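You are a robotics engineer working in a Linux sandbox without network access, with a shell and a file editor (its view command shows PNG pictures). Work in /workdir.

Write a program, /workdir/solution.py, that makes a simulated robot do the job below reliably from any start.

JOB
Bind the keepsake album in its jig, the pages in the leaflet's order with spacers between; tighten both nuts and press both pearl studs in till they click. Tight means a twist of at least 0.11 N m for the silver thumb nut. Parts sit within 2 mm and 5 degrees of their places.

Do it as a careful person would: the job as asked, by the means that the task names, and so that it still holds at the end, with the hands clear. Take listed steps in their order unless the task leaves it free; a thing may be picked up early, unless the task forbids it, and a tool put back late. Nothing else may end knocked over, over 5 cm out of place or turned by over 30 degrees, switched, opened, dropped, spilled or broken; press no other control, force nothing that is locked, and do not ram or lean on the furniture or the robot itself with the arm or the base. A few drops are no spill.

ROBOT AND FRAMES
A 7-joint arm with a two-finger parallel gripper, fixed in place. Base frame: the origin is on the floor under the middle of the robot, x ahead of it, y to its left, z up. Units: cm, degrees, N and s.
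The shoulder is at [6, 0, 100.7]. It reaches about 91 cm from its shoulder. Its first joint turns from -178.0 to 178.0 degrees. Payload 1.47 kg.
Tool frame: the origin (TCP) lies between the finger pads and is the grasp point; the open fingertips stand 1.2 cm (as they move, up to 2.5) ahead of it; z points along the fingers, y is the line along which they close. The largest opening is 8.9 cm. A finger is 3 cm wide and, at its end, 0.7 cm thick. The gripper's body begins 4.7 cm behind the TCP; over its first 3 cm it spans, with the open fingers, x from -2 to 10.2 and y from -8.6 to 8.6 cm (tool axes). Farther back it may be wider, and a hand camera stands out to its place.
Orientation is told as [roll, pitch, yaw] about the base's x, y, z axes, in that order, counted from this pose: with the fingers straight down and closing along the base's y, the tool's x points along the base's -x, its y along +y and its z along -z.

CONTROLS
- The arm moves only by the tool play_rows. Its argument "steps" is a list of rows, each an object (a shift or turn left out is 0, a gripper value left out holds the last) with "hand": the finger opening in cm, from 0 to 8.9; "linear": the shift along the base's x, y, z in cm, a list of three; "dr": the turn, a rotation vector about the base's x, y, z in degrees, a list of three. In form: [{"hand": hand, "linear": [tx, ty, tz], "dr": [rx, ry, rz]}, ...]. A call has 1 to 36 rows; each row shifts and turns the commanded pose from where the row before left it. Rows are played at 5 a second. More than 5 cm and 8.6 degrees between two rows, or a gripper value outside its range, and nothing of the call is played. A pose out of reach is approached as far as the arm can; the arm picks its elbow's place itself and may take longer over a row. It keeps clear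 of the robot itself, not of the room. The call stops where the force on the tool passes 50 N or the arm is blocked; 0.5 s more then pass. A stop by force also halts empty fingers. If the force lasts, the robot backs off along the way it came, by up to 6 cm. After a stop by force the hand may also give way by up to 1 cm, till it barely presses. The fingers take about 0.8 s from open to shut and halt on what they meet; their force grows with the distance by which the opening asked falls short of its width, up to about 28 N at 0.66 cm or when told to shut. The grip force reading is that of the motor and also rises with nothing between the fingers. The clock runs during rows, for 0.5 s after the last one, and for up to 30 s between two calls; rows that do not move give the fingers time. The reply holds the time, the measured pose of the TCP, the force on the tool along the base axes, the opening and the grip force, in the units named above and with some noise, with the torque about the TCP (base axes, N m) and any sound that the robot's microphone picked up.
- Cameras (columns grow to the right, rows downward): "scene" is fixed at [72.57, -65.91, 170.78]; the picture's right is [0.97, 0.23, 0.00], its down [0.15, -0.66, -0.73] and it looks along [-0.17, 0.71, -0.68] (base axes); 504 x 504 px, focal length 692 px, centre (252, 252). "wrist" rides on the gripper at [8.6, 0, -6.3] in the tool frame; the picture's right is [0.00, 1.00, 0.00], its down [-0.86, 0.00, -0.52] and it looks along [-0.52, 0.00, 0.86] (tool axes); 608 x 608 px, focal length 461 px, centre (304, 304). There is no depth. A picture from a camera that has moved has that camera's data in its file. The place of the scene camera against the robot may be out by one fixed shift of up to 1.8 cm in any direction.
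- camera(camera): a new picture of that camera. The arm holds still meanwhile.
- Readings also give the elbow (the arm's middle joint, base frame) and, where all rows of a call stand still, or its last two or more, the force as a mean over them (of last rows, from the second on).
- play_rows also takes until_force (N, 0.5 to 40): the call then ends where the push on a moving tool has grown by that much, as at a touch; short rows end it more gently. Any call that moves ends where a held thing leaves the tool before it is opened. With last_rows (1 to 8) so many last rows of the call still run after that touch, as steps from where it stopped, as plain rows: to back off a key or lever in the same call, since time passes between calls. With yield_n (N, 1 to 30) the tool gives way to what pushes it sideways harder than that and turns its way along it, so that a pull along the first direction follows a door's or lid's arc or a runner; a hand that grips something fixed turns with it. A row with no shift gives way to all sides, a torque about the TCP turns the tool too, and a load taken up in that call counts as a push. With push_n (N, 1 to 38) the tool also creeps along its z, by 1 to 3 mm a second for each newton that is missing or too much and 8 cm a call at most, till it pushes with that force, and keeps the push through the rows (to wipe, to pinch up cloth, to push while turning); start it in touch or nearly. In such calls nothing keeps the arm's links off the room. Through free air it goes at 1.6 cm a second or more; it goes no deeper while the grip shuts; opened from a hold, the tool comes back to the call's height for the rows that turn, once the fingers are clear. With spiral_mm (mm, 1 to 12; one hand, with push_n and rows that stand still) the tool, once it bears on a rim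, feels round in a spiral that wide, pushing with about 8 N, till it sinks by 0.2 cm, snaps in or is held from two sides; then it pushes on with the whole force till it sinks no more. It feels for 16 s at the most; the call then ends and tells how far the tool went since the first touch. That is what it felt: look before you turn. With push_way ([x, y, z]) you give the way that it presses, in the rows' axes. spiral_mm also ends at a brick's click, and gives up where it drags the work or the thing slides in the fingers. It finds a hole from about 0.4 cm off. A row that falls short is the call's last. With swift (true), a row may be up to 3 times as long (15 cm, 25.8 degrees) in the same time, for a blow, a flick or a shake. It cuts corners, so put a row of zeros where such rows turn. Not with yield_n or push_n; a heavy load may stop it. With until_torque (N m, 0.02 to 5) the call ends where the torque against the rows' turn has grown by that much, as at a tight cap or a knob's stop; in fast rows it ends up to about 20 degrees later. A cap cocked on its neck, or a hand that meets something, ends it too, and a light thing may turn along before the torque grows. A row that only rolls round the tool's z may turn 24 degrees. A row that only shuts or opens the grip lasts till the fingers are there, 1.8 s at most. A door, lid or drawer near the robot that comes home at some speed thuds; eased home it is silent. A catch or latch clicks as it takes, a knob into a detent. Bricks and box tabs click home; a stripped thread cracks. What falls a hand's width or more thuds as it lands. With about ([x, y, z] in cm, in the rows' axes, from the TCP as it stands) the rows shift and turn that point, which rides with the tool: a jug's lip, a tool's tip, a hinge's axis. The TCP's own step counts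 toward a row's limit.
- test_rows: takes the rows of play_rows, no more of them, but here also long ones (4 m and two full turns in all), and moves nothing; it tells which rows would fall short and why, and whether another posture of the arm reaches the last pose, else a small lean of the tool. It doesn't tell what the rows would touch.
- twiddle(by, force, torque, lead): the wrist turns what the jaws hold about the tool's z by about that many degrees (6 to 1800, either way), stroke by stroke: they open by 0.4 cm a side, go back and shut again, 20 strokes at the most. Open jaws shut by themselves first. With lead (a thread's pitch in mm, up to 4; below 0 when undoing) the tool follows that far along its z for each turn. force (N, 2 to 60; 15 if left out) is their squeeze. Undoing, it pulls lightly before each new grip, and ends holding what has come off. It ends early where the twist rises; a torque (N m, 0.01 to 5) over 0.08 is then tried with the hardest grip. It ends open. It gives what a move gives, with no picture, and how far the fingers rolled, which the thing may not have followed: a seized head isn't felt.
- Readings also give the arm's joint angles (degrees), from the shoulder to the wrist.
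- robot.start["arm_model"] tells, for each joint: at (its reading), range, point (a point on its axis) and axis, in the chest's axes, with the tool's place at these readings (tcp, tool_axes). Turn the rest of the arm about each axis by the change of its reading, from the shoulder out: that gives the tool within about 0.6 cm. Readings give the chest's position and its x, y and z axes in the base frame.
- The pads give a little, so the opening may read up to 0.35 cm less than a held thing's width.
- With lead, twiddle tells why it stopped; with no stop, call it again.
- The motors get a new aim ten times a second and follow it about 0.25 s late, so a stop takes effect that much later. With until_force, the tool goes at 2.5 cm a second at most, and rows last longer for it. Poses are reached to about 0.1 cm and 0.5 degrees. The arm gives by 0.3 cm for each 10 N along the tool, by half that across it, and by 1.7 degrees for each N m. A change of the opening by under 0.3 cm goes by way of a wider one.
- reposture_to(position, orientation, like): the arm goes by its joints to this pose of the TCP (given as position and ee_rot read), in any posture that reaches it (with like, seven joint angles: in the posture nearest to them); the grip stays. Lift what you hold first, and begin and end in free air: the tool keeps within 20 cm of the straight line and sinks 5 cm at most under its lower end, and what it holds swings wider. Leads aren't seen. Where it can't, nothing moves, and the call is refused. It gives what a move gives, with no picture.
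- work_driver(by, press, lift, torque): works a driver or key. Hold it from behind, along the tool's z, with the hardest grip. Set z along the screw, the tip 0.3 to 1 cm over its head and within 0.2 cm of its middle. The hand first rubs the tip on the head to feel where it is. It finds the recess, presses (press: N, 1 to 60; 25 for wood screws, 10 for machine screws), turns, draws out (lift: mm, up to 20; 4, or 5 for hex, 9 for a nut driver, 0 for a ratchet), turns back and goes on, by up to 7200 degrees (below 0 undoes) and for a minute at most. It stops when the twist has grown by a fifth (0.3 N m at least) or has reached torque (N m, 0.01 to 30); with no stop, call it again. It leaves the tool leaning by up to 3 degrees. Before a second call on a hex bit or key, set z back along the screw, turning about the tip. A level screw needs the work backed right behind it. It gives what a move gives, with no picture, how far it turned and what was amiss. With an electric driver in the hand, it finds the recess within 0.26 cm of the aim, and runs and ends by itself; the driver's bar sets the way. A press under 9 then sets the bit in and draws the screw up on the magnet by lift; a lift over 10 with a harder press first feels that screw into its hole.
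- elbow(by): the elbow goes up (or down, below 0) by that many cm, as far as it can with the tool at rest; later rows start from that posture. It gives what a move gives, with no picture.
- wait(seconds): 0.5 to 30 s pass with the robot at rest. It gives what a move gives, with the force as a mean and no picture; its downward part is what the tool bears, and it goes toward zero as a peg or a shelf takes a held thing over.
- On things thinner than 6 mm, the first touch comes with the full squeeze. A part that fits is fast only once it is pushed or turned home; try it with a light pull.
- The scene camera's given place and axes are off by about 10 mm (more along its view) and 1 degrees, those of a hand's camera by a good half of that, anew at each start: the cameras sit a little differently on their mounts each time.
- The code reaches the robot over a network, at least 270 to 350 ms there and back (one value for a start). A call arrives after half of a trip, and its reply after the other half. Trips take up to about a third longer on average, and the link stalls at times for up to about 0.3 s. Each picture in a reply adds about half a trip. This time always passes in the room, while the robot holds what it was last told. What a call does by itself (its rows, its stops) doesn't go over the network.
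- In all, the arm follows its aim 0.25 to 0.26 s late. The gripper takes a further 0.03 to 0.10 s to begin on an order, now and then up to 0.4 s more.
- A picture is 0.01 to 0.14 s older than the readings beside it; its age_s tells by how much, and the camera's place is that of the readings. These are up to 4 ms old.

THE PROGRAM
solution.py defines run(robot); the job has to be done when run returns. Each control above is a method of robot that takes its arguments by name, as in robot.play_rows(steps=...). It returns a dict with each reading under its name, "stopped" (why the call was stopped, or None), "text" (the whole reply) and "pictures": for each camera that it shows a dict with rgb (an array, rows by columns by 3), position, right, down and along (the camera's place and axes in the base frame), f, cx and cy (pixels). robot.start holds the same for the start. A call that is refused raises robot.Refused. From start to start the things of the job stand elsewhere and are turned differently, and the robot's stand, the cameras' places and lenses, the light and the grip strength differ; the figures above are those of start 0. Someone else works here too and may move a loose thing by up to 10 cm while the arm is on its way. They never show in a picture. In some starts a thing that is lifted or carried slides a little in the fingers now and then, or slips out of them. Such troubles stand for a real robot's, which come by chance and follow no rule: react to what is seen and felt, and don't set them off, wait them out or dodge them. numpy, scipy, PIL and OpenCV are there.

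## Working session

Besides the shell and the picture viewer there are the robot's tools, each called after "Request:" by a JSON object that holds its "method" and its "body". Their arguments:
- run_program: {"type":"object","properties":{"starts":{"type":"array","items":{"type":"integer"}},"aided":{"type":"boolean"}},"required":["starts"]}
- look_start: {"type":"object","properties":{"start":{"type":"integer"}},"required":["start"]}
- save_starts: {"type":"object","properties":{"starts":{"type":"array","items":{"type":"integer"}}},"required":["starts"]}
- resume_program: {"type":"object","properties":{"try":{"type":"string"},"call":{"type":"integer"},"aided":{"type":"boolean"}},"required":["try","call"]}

Start 0 reads:
t: 0.0
position: [20.38, 29.36, 98.16]
ee_rot: [-0.1, 0.0, 0.0]
ft_force: [-0.1, 0.0, -0.2]
wrist_torque: [0.03, 0.02, -0.01]
opening: 8.86
grasp_force: 0.1
joint angles: [63.0, -28.7, 0.8, 141.4, 0.4, 67.4, -116.4]
elbow: [1.68, -8.25, 128.78]
chest position: [-0.02, 0.01, 100.7]
chest axes: [[1.0, 0.0002, 0.0], [-0.0002, 1.0, 0.0], [0.0, 0.0, 1.0]]
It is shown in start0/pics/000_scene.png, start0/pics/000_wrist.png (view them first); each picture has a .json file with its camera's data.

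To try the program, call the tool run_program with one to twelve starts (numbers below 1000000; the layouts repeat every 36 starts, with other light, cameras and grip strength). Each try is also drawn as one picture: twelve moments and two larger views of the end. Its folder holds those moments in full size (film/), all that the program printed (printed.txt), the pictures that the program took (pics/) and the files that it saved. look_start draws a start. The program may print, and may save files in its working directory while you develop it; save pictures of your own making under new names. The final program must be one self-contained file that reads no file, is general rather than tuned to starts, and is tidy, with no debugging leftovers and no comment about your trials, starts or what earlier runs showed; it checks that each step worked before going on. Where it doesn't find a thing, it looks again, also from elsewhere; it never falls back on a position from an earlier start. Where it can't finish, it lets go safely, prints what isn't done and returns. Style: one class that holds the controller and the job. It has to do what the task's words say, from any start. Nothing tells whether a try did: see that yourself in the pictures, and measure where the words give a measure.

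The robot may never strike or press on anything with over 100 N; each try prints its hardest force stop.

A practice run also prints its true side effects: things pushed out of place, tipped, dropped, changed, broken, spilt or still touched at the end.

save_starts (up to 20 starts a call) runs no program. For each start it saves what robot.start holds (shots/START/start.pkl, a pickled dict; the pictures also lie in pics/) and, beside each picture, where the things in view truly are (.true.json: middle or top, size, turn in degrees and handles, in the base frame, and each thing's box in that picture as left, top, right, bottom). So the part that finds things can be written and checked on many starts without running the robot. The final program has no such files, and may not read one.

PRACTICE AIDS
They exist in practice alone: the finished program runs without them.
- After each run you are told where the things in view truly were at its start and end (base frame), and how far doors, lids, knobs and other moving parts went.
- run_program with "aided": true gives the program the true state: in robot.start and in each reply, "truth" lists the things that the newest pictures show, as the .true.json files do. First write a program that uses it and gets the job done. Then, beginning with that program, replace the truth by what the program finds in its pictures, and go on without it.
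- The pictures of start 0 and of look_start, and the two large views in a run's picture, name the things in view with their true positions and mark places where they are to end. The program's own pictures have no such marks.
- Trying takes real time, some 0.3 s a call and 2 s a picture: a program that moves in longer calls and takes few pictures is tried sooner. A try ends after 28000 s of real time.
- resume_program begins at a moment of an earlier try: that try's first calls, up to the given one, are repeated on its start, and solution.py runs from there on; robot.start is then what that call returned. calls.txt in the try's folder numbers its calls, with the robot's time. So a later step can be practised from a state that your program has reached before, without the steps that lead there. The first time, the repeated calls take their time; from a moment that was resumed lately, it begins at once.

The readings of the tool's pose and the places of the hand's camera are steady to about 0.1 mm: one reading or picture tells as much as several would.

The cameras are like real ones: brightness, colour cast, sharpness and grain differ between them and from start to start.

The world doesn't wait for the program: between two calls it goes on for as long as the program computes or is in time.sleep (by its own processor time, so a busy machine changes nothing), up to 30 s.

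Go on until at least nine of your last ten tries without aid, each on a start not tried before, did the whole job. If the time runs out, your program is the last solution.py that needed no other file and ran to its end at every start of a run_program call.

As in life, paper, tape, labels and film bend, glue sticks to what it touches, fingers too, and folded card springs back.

```bash
cd /workdir; ls -laR . | head -50; cat start0/pics/*.json; nproc; python3 -c "import cv2, scipy, numpy; print(cv2.__version__, scipy.__version__, numpy.__version__)"
```

```text
.:
total 16
drwxr-xr-x  4 agent agent 4096 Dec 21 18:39 .
drwxr-xr-x 22 root  root  4096 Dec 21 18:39 ..
drwxr-xr-x  2 agent agent 4096 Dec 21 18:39 pics
drwxr-xr-x  3 agent agent 4096 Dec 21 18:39 start0

./pics:
total 8
drwxr-xr-x 2 agent agent 4096 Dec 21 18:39 .
drwxr-xr-x 4 agent agent 4096 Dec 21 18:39 ..

./start0:
total 12
drwxr-xr-x 3 agent agent 4096 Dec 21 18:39 .
drwxr-xr-x 4 agent agent 4096 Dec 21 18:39 ..
drwxr-xr-x 2 agent agent 4096 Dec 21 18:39 pics

./start0/pics:
total 832
drwxr-xr-x 2 agent agent   4096 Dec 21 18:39 .
drwxr-xr-x 3 agent agent   4096 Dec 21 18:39 ..
-rw-r--r-- 1 agent agent    193 Jan  1  1970 000_scene.json
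-rw-r--r-- 1 agent agent 377876 Jan  1  1970 000_scene.png
-rw-r--r-- 1 agent agent    195 Jan  1  1970 000_wrist.json
-rw-r--r-- 1 agent agent 454444 Jan  1  1970 000_wrist.png
{"position": [72.57, -65.91, 170.78], "right": [0.9737, 0.2277, 0.0], "down": [0.1549, -0.6622, -0.7332], "along": [-0.167, 0.7139, -0.68], "f": 692.4, "cx": 252.0, "cy": 252.0, "age_s": 0.072}{"position": [11.68, 29.28, 104.52], "right": [-0.0005, 1.0, -0.0013], "down": [0.8559, 0.0011, 0.5172], "along": [0.5172, -0.0008, -0.8559], "f": 460.7, "cx": 304.0, "cy": 304.0, "age_s": 0.019}2
4.12.0 1.16.1 2.3.5
```

View /workdir/start0/pics/000_scene.png

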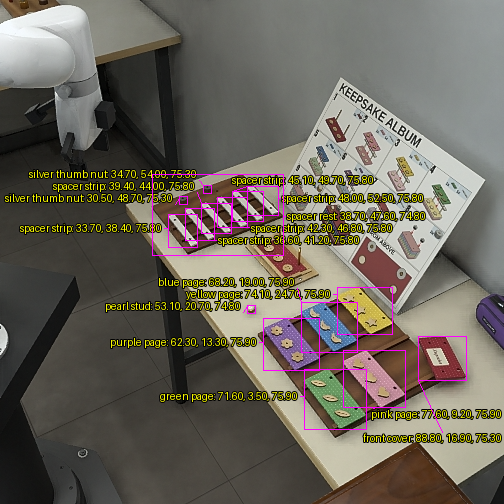

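View /workdir/start0/pics/000_wrist.png

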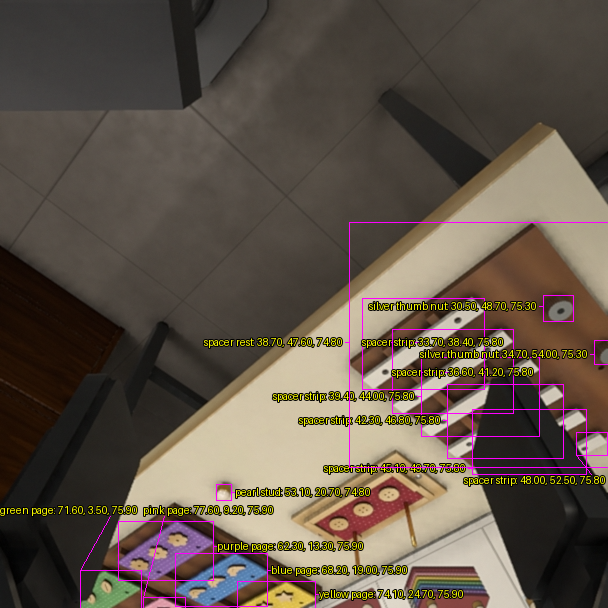

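Request:
{"method": "save_starts", "body": {"starts": [0,1,2,3,4,5,6,7,8,9,10,11,12,13,14,15,16,17]}}

```text
shots/0: start.pkl, pics/000_scene.true.json, pics/000_wrist.true.json
shots/1: start.pkl, pics/000_scene.true.json, pics/000_wrist.true.json
shots/2: start.pkl, pics/000_scene.true.json, pics/000_wrist.true.json
shots/3: start.pkl, pics/000_scene.true.json, pics/000_wrist.true.json
shots/4: start.pkl, pics/000_scene.true.json, pics/000_wrist.true.json
shots/5: start.pkl, pics/000_scene.true.json, pics/000_wrist.true.json
shots/6: start.pkl, pics/000_scene.true.json, pics/000_wrist.true.json
shots/7: start.pkl, pics/000_scene.true.json, pics/000_wrist.true.json
shots/8: start.pkl, pics/000_scene.true.json, pics/000_wrist.true.json
shots/9: start.pkl, pics/000_scene.true.json, pics/000_wrist.true.json
shots/10: start.pkl, pics/000_scene.true.json, pics/000_wrist.true.json
shots/11: start.pkl, pics/000_scene.true.json, pics/000_wrist.true.json
shots/12: start.pkl, pics/000_scene.true.json, pics/000_wrist.true.json
shots/13: start.pkl, pics/000_scene.true.json, pics/000_wrist.true.json
shots/14: start.pkl, pics/000_scene.true.json, pics/000_wrist.true.json
shots/15: start.pkl, pics/000_scene.true.json, pics/000_wrist.true.json
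shots/16: start.pkl, pics/000_scene.true.json, pics/000_wrist.true.json
shots/17: start.pkl, pics/000_scene.true.json, pics/000_wrist.true.json
```

```bash
cd /workdir; ls -R shots | head -30; cat shots/0/pics/*.true.json
```

```text
shots:
0
1
10
11
12
13
14
15
16
17
2
3
4
5
6
7
8
9

shots/0:
pics
start.pkl

shots/0/pics:
000_scene.json
000_scene.png
000_scene.true.json
000_wrist.json
000_wrist.png
{"time_s": 0.0, "things": [{"name": "spacer strip", "centre": [33.7, 38.4, 75.8], "size": [11.0, 1.4, 0.4], "yaw": -45.0, "tilt": 0, "foot_top_z": [75.6, 76.0], "box": [168, 214, 197, 247]}, {"name": "pink page", "centre": [77.6, 9.2, 75.9], "size": [11.0, 5.2, 0.6], "yaw": -46.0, "tilt": 0, "foot_top_z": [75.6, 76.2], "box": [343, 350, 405, 407]}, {"name": "spacer strip", "centre": [36.6, 41.2, 75.8], "size": [11.0, 1.4, 0.4], "yaw": -45.0, "tilt": 0, "foot_top_z": [75.6, 76.0], "box": [185, 208, 214, 240]}, {"name": "yellow page", "centre": [74.1, 24.7, 75.9], "size": [11.0, 5.2, 0.6], "yaw": -46.0, "tilt": 0, "foot_top_z": [75.6, 76.2], "box": [337, 287, 392, 334]}, {"name": "spacer strip", "centre": [39.4, 44.0, 75.8], "size": [11.0, 1.4, 0.4], "yaw": -45.0, "tilt": 0, "foot_top_z": [75.6, 76.0], "box": [201, 203, 231, 233]}, {"name": "green page", "centre": [71.6, 3.5, 75.9], "size": [11.0, 5.2, 0.6], "yaw": -46.0, "tilt": 0, "foot_top_z": [75.6, 76.2], "box": [304, 369, 366, 429]}, {"name": "spacer strip", "centre": [42.3, 46.8, 75.8], "size": [11.0, 1.4, 0.4], "yaw": -45.0, "tilt": 0, "foot_top_z": [75.6, 76.0], "box": [217, 197, 247, 227]}, {"name": "blue page", "centre": [68.2, 19.0, 75.9], "size": [11.0, 5.2, 0.6], "yaw": -46.0, "tilt": 0, "foot_top_z": [75.6, 76.2], "box": [301, 302, 357, 352]}, {"name": "spacer strip", "centre": [45.1, 49.7, 75.8], "size": [11.0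, 1.4, 0.4], "yaw": -45.0, "tilt": 0, "foot_top_z": [75.6, 76.0], "box": [232, 191, 263, 221]}, {"name": "purple page", "centre": [62.3, 13.3, 75.9], "size": [11.0, 5.2, 0.6], "yaw": -46.0, "tilt": 0, "foot_top_z": [75.6, 76.2], "box": [263, 318, 319, 370]}, {"name": "spacer strip", "centre": [48.0, 52.5, 75.8], "size": [11.0, 1.4, 0.4], "yaw": -45.0, "tilt": 0, "foot_top_z": [75.6, 76.0], "box": [247, 186, 278, 215]}, {"name": "front cover", "centre": [88.8, 16.9, 75.3], "size": [11.0, 5.2, 0.4], "yaw": -71.0, "tilt": 11, "foot_top_z": [74.0, 76.6], "box": [418, 336, 466, 380]}, {"name": "silver thumb nut", "centre": [30.5, 48.7, 75.3], "size": [1.8, 1.7, 1.1], "yaw": 90.0, "tilt": 0, "foot_top_z": [74.8, 75.9], "box": [179, 196, 187, 204]}, {"name": "pearl stud", "centre": [53.1, 20.7, 74.8], "size": [1.5, 1.5, 1.5], "yaw": -13.0, "tilt": 0, "foot_top_z": [74.0, 75.5], "box": [247, 305, 255, 313]}, {"name": "silver thumb nut", "centre": [34.7, 54.0, 75.3], "size": [1.8, 1.7, 1.1], "yaw": 35.0, "tilt": 0, "foot_top_z": [74.8, 75.9], "box": [203, 185, 211, 193]}, {"name": "spacer rest", "centre": [38.7, 47.6, 74.8], "size": [17.8, 23.6, 1.6], "yaw": -45.0, "tilt": 0, "foot_top_z": [74.0, 75.6], "box": [152, 174, 283, 255]}]}{"time_s": 0.0, "things": [{"name": "spacer strip", "centre": [33.7, 38.4, 75.8], "size": [11.0, 1.4, 0.4], "yaw": -45.0, "tilt": 0, "foot_top_z": [75.6, 76.0], "box": [362, 298, 484, 389]}, {"name": "pink page", "centre": [77.6, 9.2, 75.9], "size": [11.0, 5.2, 0.6], "yaw": -46.0, "tilt": 0, "foot_top_z": [75.6, 76.2], "box": [143, 597, 185, 608]}, {"name": "spacer strip", "centre": [36.6, 41.2, 75.8], "size": [11.0, 1.4, 0.4], "yaw": -45.0, "tilt": 0, "foot_top_z": [75.6, 76.0], "box": [392, 329, 513, 413]}, {"name": "yellow page", "centre": [74.1, 24.7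, 75.9], "size": [11.0, 5.2, 0.6], "yaw": -46.0, "tilt": 0, "foot_top_z": [75.6, 76.2], "box": [237, 581, 315, 608]}, {"name": "spacer strip", "centre": [39.4, 44.0, 75.8], "size": [11.0, 1.4, 0.4], "yaw": -45.0, "tilt": 0, "foot_top_z": [75.6, 76.0], "box": [421, 357, 539, 436]}, {"name": "green page", "centre": [71.6, 3.5, 75.9], "size": [11.0, 5.2, 0.6], "yaw": -46.0, "tilt": 0, "foot_top_z": [75.6, 76.2], "box": [80, 570, 141, 608]}, {"name": "spacer strip", "centre": [42.3, 46.8, 75.8], "size": [11.0, 1.4, 0.4], "yaw": -45.0, "tilt": 0, "foot_top_z": [75.6, 76.0], "box": [447, 384, 563, 458]}, {"name": "blue page", "centre": [68.2, 19.0, 75.9], "size": [11.0, 5.2, 0.6], "yaw": -46.0, "tilt": 0, "foot_top_z": [75.6, 76.2], "box": [175, 553, 267, 606]}, {"name": "spacer strip", "centre": [45.1, 49.7, 75.8], "size": [11.0, 1.4, 0.4], "yaw": -45.0, "tilt": 0, "foot_top_z": [75.6, 76.0], "box": [472, 409, 586, 474]}, {"name": "purple page", "centre": [62.3, 13.3, 75.9], "size": [11.0, 5.2, 0.6], "yaw": -46.0, "tilt": 0, "foot_top_z": [75.6, 76.2], "box": [118, 521, 213, 580]}, {"name": "spacer strip", "centre": [48.0, 52.5, 75.8], "size": [11.0, 1.4, 0.4], "yaw": -45.0, "tilt": 0, "foot_top_z": [75.6, 76.0], "box": [576, 432, 607, 455]}, {"name": "front cover", "centre": [88.8, 16.9, 75.3], "size": [11.0, 5.2, 0.4], "yaw": -71.0, "tilt": 11, "foot_top_z": [74.0, 76.6]}, {"name": "silver thumb nut", "centre": [30.5, 48.7, 75.3], "size": [1.8, 1.7, 1.1], "yaw": 90.0, "tilt": 0, "foot_top_z": [74.8, 75.9], "box": [543, 295, 573, 321]}, {"name": "pearl stud", "centre": [53.1, 20.7, 74.8], "size": [1.5, 1.5, 1.5], "yaw": -13.0, "tilt": 0, "foot_top_z": [74.0, 75.5], "box": [216, 484, 231, 500]}, {"name": "silver thumb nut", "centre": [34.7, 54.0, 75.3], "size": [1.8, 1.7, 1.1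], "yaw": 35.0, "tilt": 0, "foot_top_z": [74.8, 75.9], "box": [594, 340, 608, 364]}, {"name": "spacer rest", "centre": [38.7, 47.6, 74.8], "size": [17.8, 23.6, 1.6], "yaw": -45.0, "tilt": 0, "foot_top_z": [74.0, 75.6], "box": [349, 222, 608, 467]}]}
```

```bash
cd /workdir; mkdir -p v; python3 -c "
import cv2, numpy as np
im=cv2.imread('shots/0/pics/000_scene.png')
cv2.imwrite('v/a.png',cv2.resize(im[60:460,120:504],None,fx=3,fy=3,interpolation=cv2.INTER_CUBIC))
ims=[cv2.imread(f'shots/{i}/pics/000_scene.png') for i in range(1,7)]
cv2.imwrite('v/b.png',np.vstack([np.hstack(ims[:3]),np.hstack(ims[3:])]))
import pickle
d=pickle.load(open('shots/0/start.pkl','rb'))
for k,v in d.items():
    if k!='pictures': print(k,v)
print({k:(v if k!='rgb' else v.shape) for k,v in d['pictures']['wrist'].items()})
"
```

```text
stopped None
text t: 0.0
position: [20.38, 29.36, 98.16]
ee_rot: [-0.1, 0.0, 0.0]
ft_force: [-0.1, 0.0, -0.2]
wrist_torque: [0.03, 0.02, -0.01]
opening: 8.86
grasp_force: 0.1
joint angles: [63.0, -28.7, 0.8, 141.4, 0.4, 67.4, -116.4]
elbow: [1.68, -8.25, 128.78]
chest position: [-0.02, 0.01, 100.7]
chest axes: [[1.0, 0.0002, 0.0], [-0.0002, 1.0, 0.0], [0.0, 0.0, 1.0]]
t 0.0
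position [20.38, 29.36, 98.16]
ee_rot [-0.1, 0.0, 0.0]
ft_force [-0.1, 0.0, -0.2]
wrist_torque [0.03, 0.02, -0.01]
opening 8.86
grasp_force 0.1
joint angles [63.0, -28.7, 0.8, 141.4, 0.4, 67.4, -116.4]
elbow [1.68, -8.25, 128.78]
chest position [-0.02, 0.01, 100.7]
chest axes [[1.0, 0.0002, 0.0], [-0.0002, 1.0, 0.0], [0.0, 0.0, 1.0]]
arm_model {'at': [63.03, -28.73, 0.77, 141.42, 0.38, 67.38, -116.44], 'range': [[-175.0, 175.0], [-116.0, 118.0], [-175.0, 175.0], [-3.0, 181.0], [-175.0, 175.0], [-95.0, 178.0], [-175.0, 175.0]], 'point': [[6.0, 0.0, 0.0], [6.0, 0.0, 0.0], [-0.39, -12.55, 25.69], [1.64, -8.42, 28.22], [16.99, 22.58, 22.15], [16.99, 22.58, 22.15], [20.37, 29.37, 12.44]], 'axis': [[0.0, 0.0, 1.0], [-0.8913, 0.4535, 0.0], [-0.218, -0.4284, 0.8769], [-0.8965, 0.4429, -0.0065], [0.4109, 0.826, -0.3858], [-0.8954, 0.4452, -0.0004], [-0.0003, -0.0014, -1.0]], 'slides': [False, False, False, False, False, False, False], 'tcp': [20.37, 29.35, -2.54], 'tool_axes': [[-1.0, -0.0001, 0.0003], [-0.0001, 1.0, -0.0014], [-0.0003, -0.0014, -1.0]]}
{'position': array([ 11.68,  29.28, 104.52]), 'right': array([-5.0e-04,  1.0e+00, -1.3e-03]), 'down': array([0.8559, 0.0011, 0.5172]), 'along': array([ 5.172e-01, -8.000e-04, -8.559e-01]), 'f': 460.7, 'cx': 304.0, 'cy': 304.0, 'age_s': 0.019, 'rgb': (608, 608, 3)}
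```

View /workdir/v/a.png

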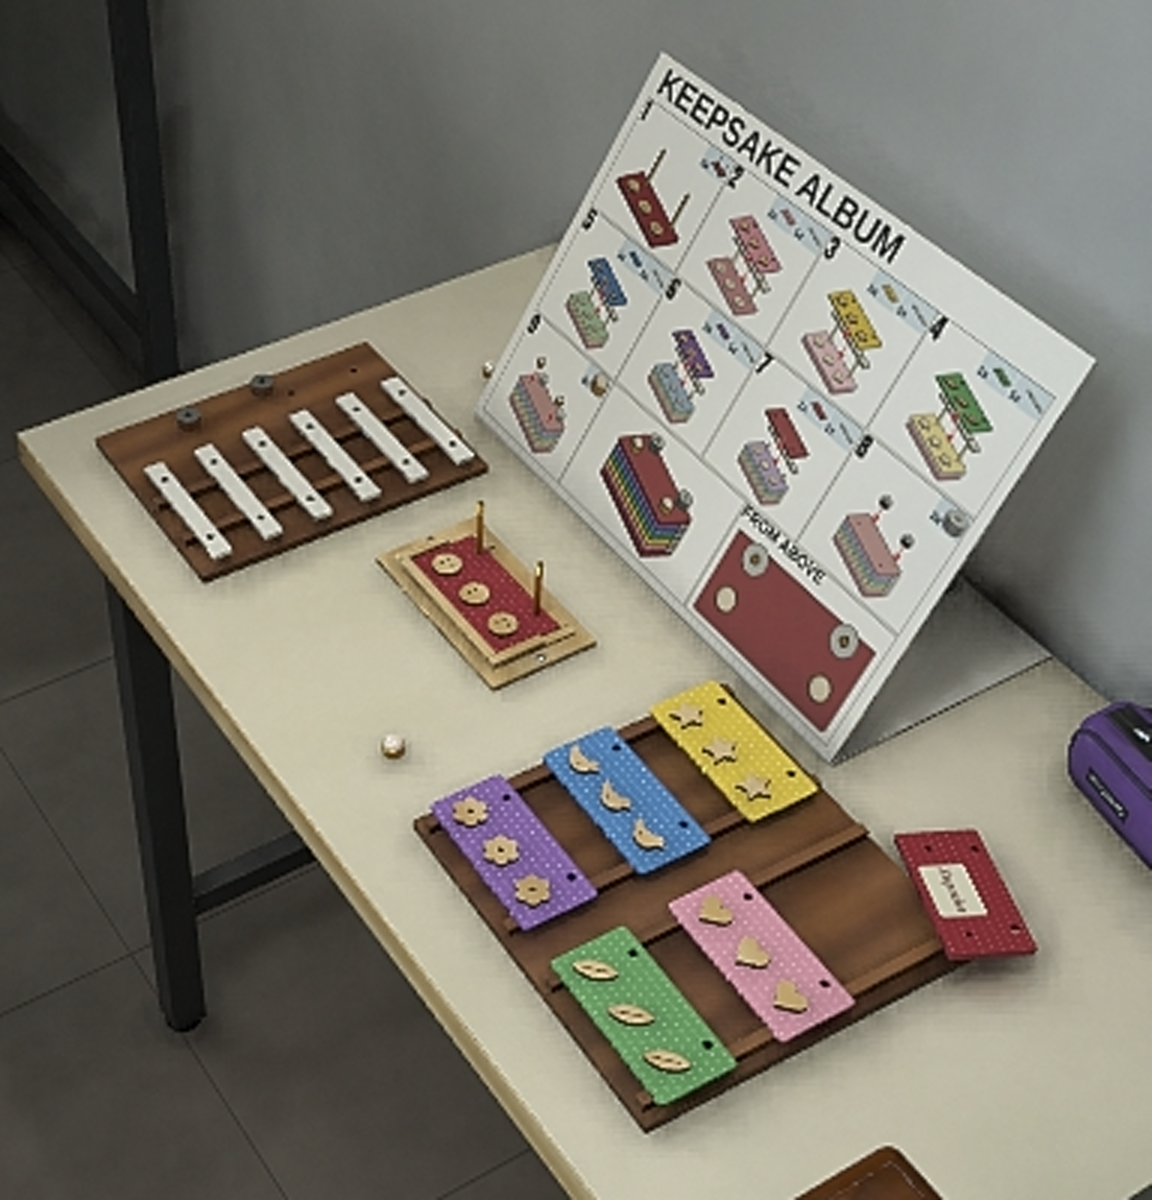

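View /workdir/v/b.png

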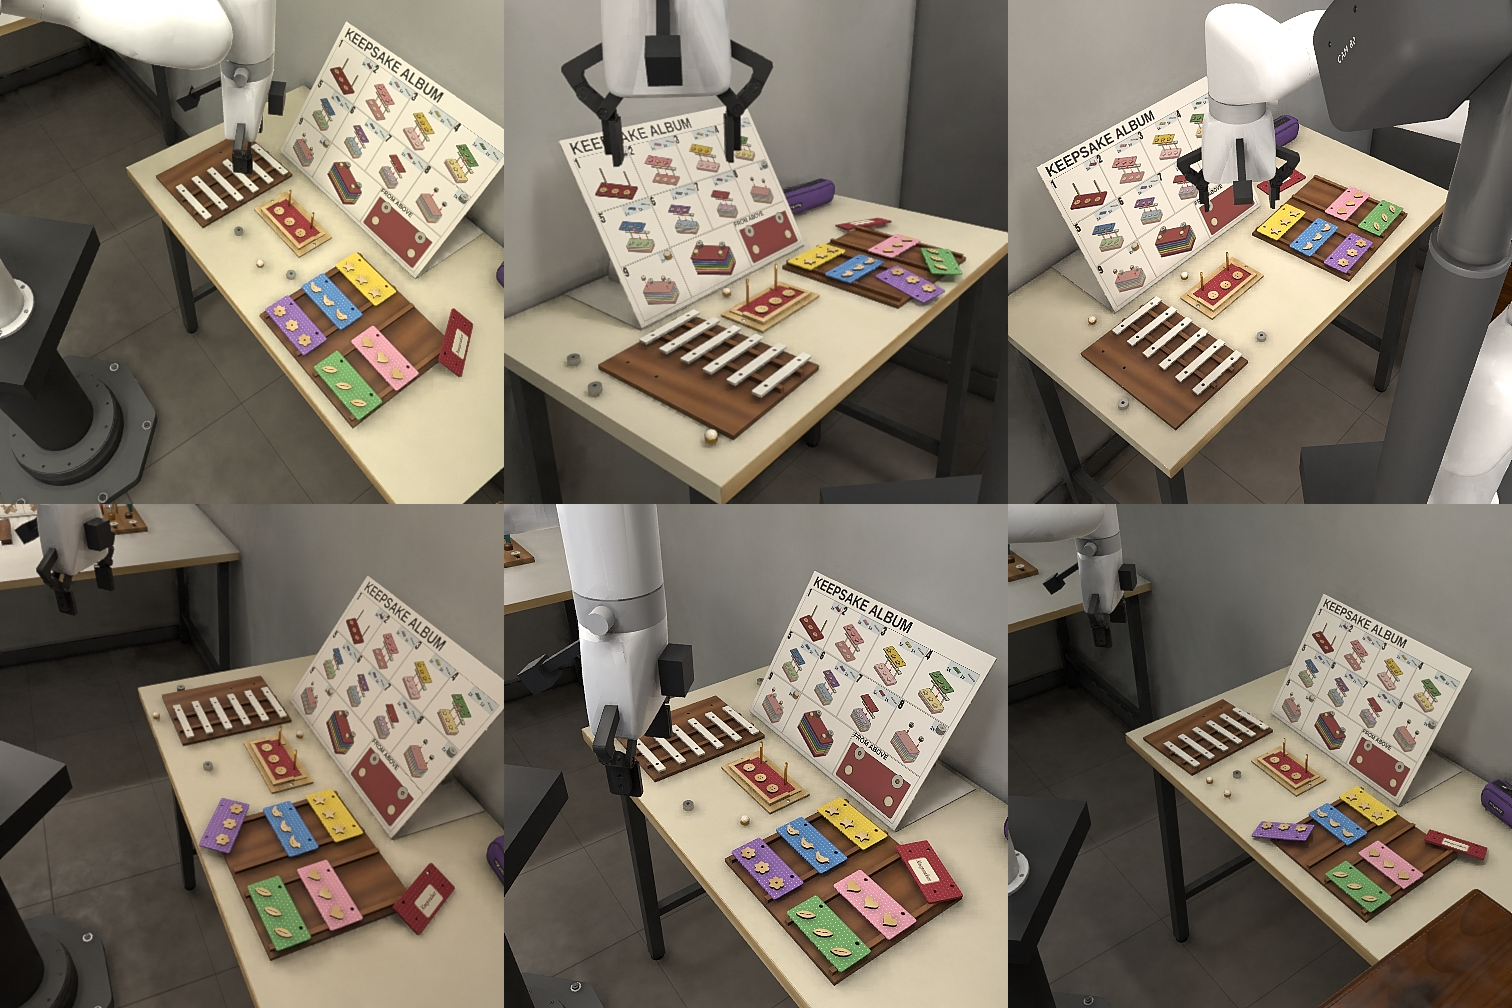

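Request:
{"method": "save_starts", "body": {"starts": [18,19,20,21,22,23,24,25,26,27,28,29,30,31,32,33,34,35,36,37]}}

```text
shots/18: start.pkl, pics/000_scene.true.json, pics/000_wrist.true.json
shots/19: start.pkl, pics/000_scene.true.json, pics/000_wrist.true.json
shots/20: start.pkl, pics/000_scene.true.json, pics/000_wrist.true.json
shots/21: start.pkl, pics/000_scene.true.json, pics/000_wrist.true.json
shots/22: start.pkl, pics/000_scene.true.json, pics/000_wrist.true.json
shots/23: start.pkl, pics/000_scene.true.json, pics/000_wrist.true.json
shots/24: start.pkl, pics/000_scene.true.json, pics/000_wrist.true.json
shots/25: start.pkl, pics/000_scene.true.json, pics/000_wrist.true.json
shots/26: start.pkl, pics/000_scene.true.json, pics/000_wrist.true.json
shots/27: start.pkl, pics/000_scene.true.json, pics/000_wrist.true.json
shots/28: start.pkl, pics/000_scene.true.json, pics/000_wrist.true.json
shots/29: start.pkl, pics/000_scene.true.json, pics/000_wrist.true.json
shots/30: start.pkl, pics/000_scene.true.json, pics/000_wrist.true.json
shots/31: start.pkl, pics/000_scene.true.json, pics/000_wrist.true.json
shots/32: start.pkl, pics/000_scene.true.json, pics/000_wrist.true.json
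shots/33: start.pkl, pics/000_scene.true.json, pics/000_wrist.true.json
shots/34: start.pkl, pics/000_scene.true.json, pics/000_wrist.true.json
shots/35: start.pkl, pics/000_scene.true.json, pics/000_wrist.true.json
shots/36: start.pkl, pics/000_scene.true.json, pics/000_wrist.true.json
shots/37: start.pkl, pics/000_scene.true.json, pics/000_wrist.true.json
```

```bash
cd /workdir; python3 -c "
import cv2, numpy as np
for k,r in enumerate([range(7,19),range(19,31),list(range(31,38))+[0,1,2,3,4]]):
    ims=[cv2.imread(f'shots/{i}/pics/000_scene.png') for i in r]
    for im,i in zip(ims,r): cv2.putText(im,str(i),(5,495),0,1,(0,255,255),2)
    cv2.imwrite(f'v/b{k}.png',np.vstack([np.hstack(ims[j:j+4]) for j in (0,4,8)]))
"
```

```text
(no output)
```

View /workdir/v/b0.png

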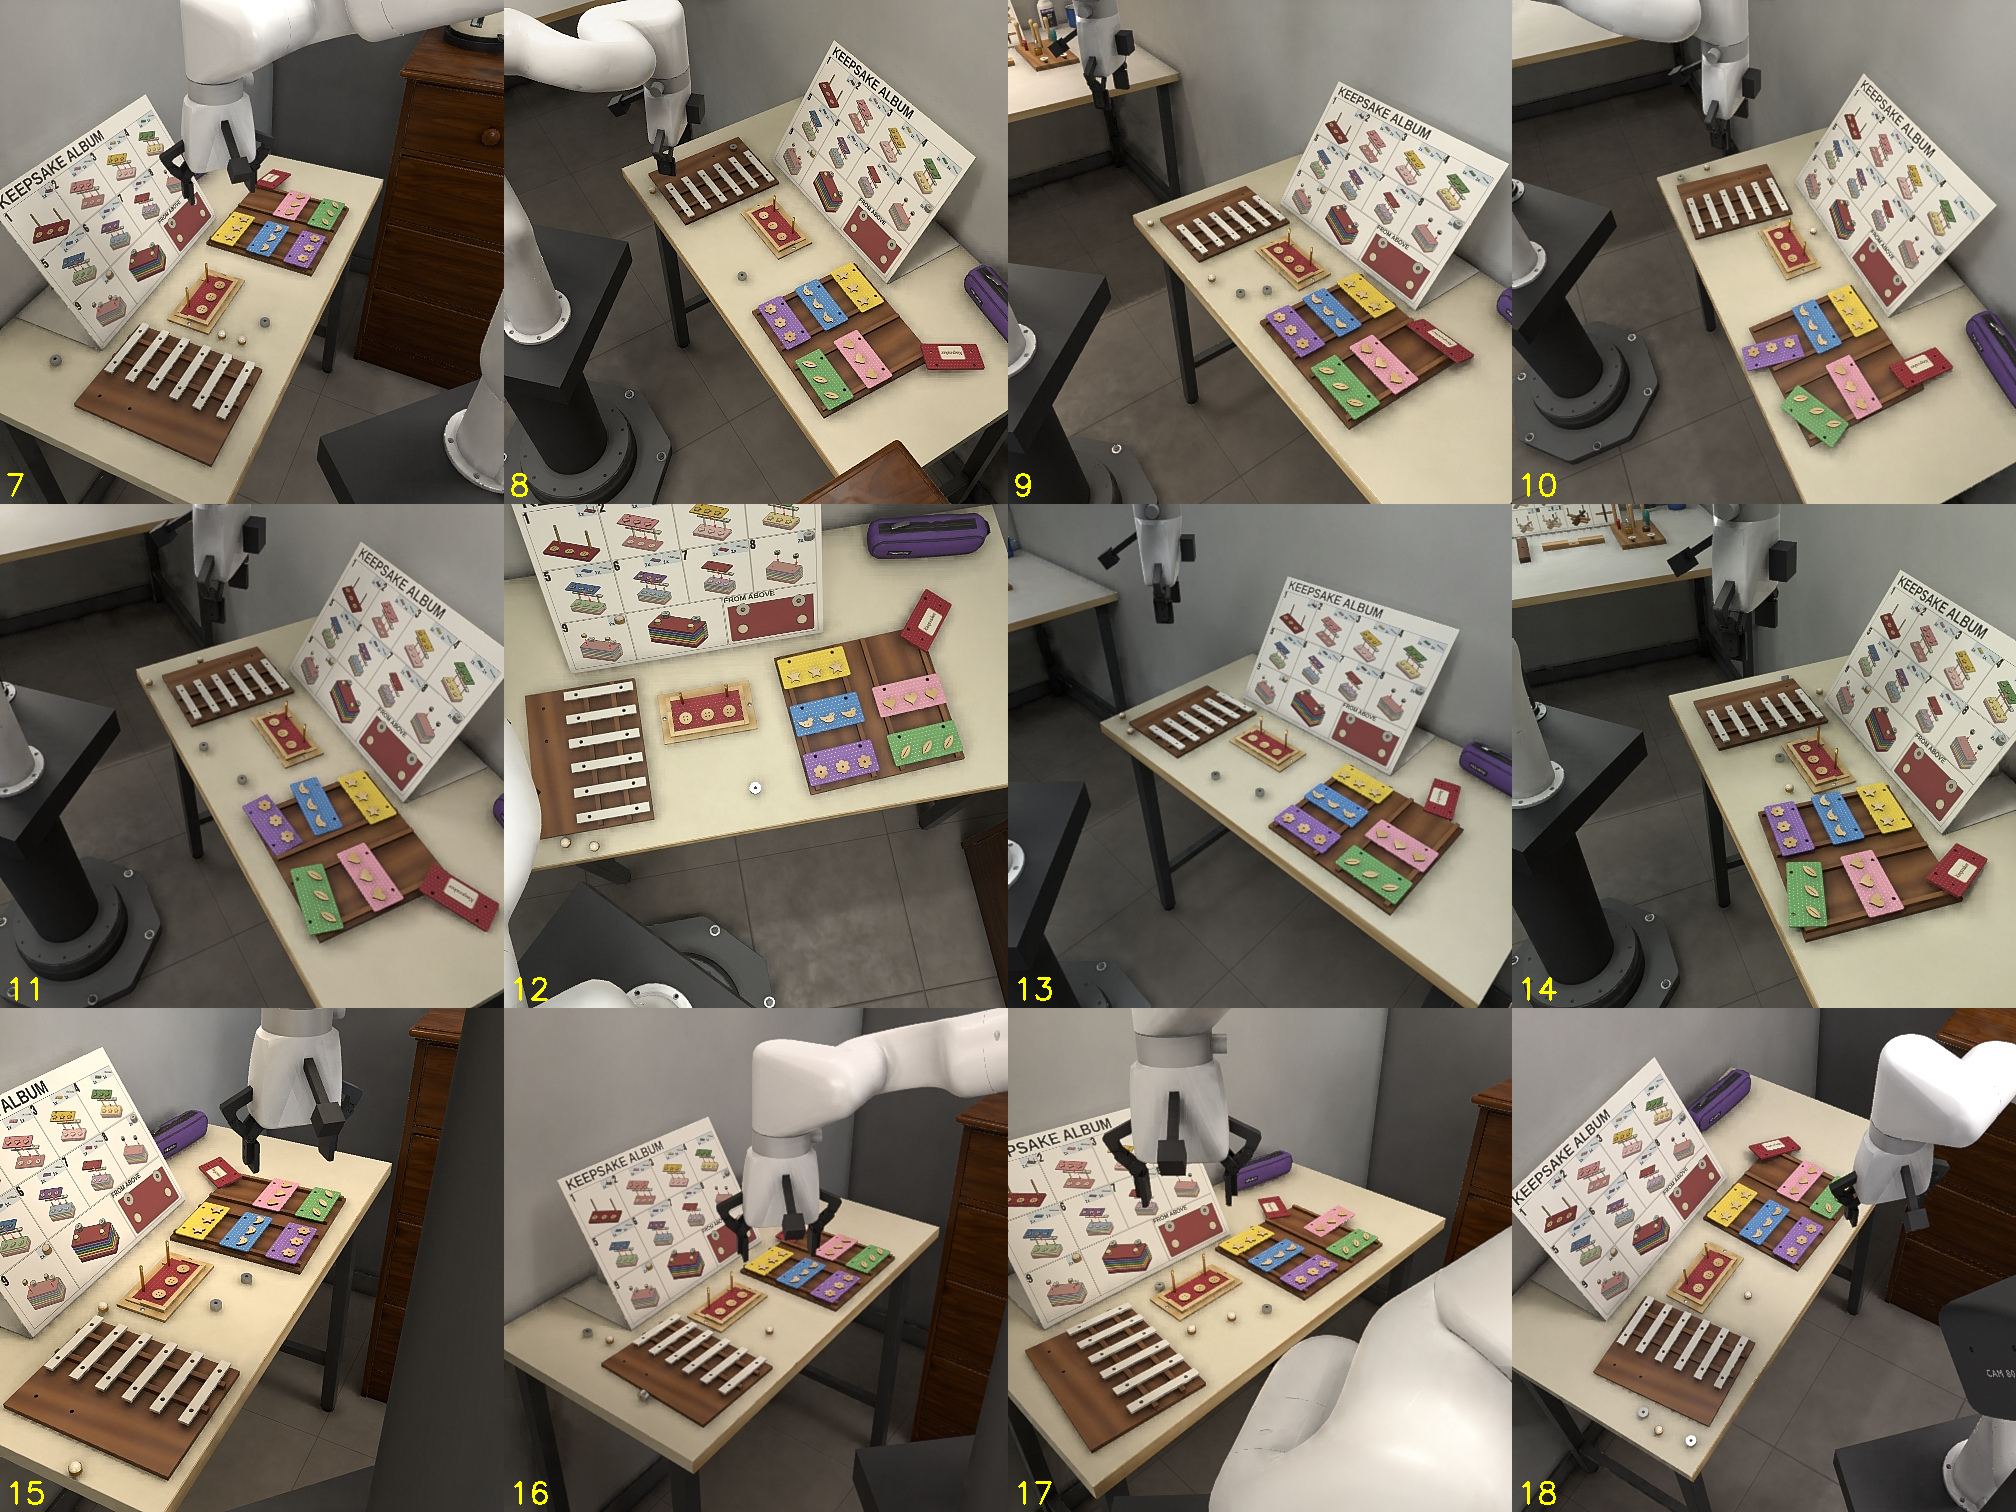

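View /workdir/v/b1.png

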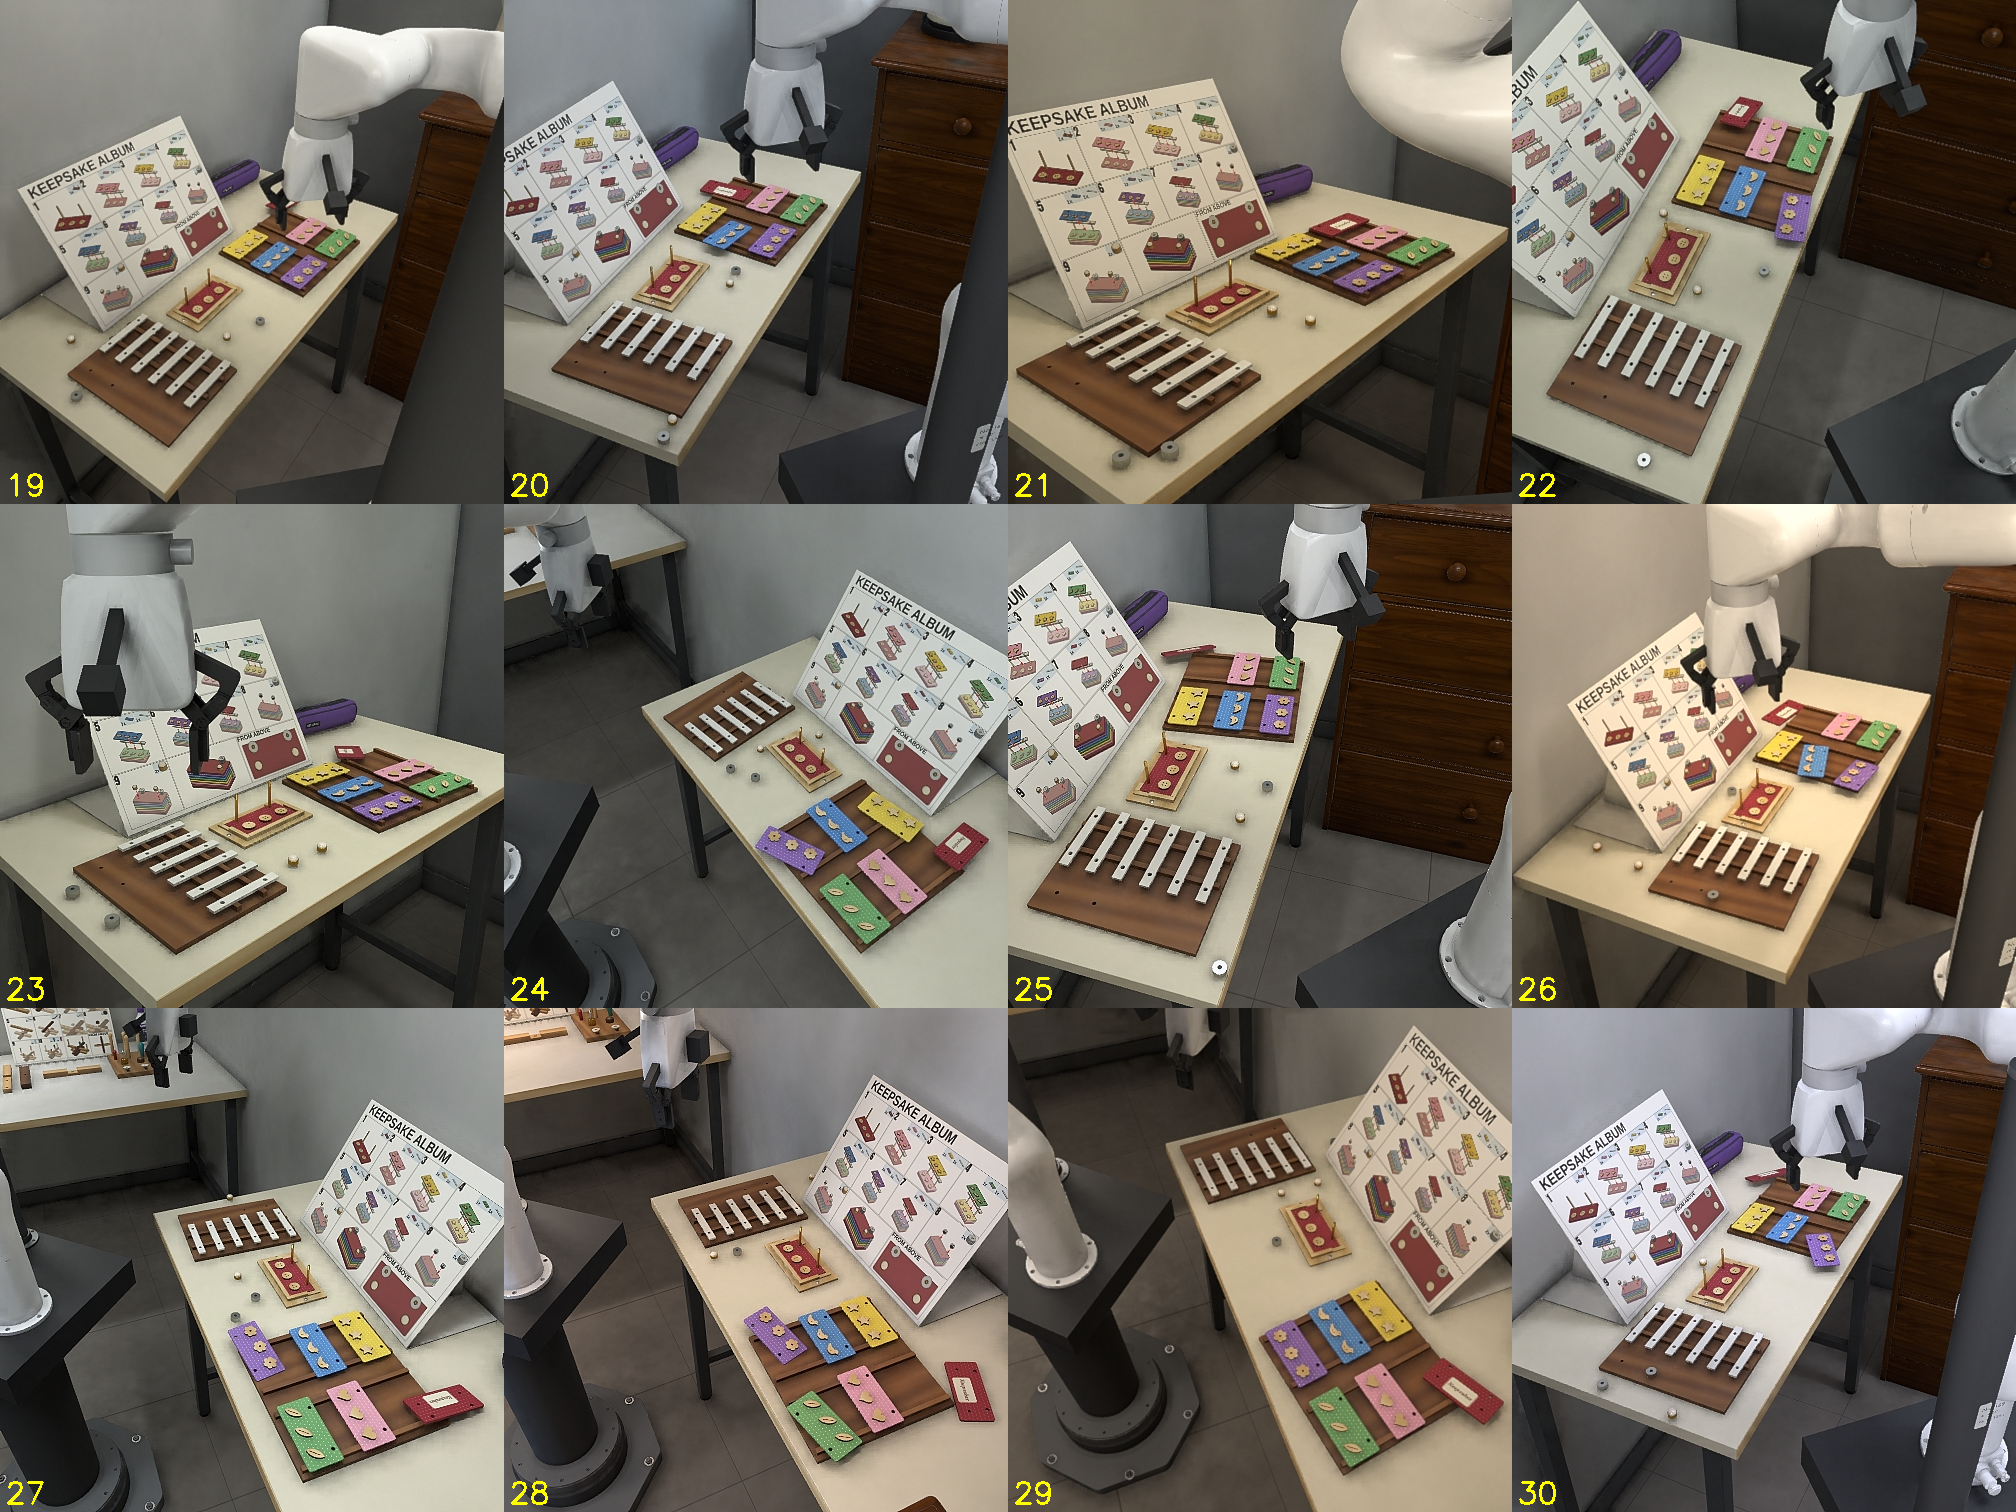

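```bash
cd /workdir; cat > tab.py <<'E'
import json, numpy as np, pickle
names=set()
for s in range(38):
    th={}
    T=[]
    for c in ('scene','wrist'):
        for t in json.load(open(f'shots/{s}/pics/000_{c}.true.json'))['things']:
            key=(t['name'],tuple(t['centre']))
            if key not in th: th[key]=t
    T=list(th.values())
    names|={t['name'] for t in T}
    d=pickle.load(open(f'shots/{s}/start.pkl','rb'))
    rest=[t for t in T if t['name']=='spacer rest']
    r=rest[0]
    a=np.radians(r['yaw']); R=np.array([[np.cos(a),np.sin(a)],[-np.sin(a),np.cos(a)]])
    def f(t):
        p=R@(np.array(t['centre'][:2])-r['centre'][:2]); return f"({p[0]:.0f},{p[1]:.0f},{t['centre'][2]-r['foot_top_z'][0]:.1f} y{(t['yaw']-r['yaw']+90)%180-90:.0f} t{t['tilt']})"
    def g(t):
        p=R@(np.array(t['centre'][:2])-r['centre'][:2]); return f"({p[0]:.0f},{p[1]:.0f},{t['centre'][2]-r['foot_top_z'][0]:.1f} t{t['tilt']})"
    sh=R@(np.array([6,0])-r['centre'][:2])
    print(s,'rest',r['centre'],r['yaw'],'sh',sh.round(0),'tcp',np.round(d['position']),np.round(d['ee_rot']))
    print('   ',' '.join(t['name'][:2]+f(t) for t in T if 'page' in t['name'] or 'cover' in t['name']))
    print('   ',' '.join(t['name'][:2]+g(t) for t in T if 'nut' in t['name'] or 'stud' in t['name']), 'sp',[ (int((t['yaw']-r['yaw']+90)%180-90),t['tilt']) for t in T if 'strip' in t['name'] and (t['tilt'] or t['yaw']!=r['yaw'])])
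print(names)
E
python3 tab.py
```

```text
0 rest [38.7, 47.6, 74.8] -45.0 sh [ 11. -57.] tcp [20. 29. 98.] [-0.  0.  0.]
    pi(55,0,1.9 y-1 t0) ye(41,9,1.9 y-1 t0) gr(54,-8,1.9 y-1 t0) bl(41,1,1.9 y-1 t0) pu(41,-8,1.9 y-1 t0) fr(57,14,1.3 y-26 t11)
    si(-7,-5,1.3 t0) pe(29,-9,0.8 t0) si(-7,2,1.3 t0) sp []Traceback (most recent call last):
  File "/workdir/tab.py", line 14, in <module>
    r=rest[0]
      ~~~~^^^
IndexError: list index out of range
```

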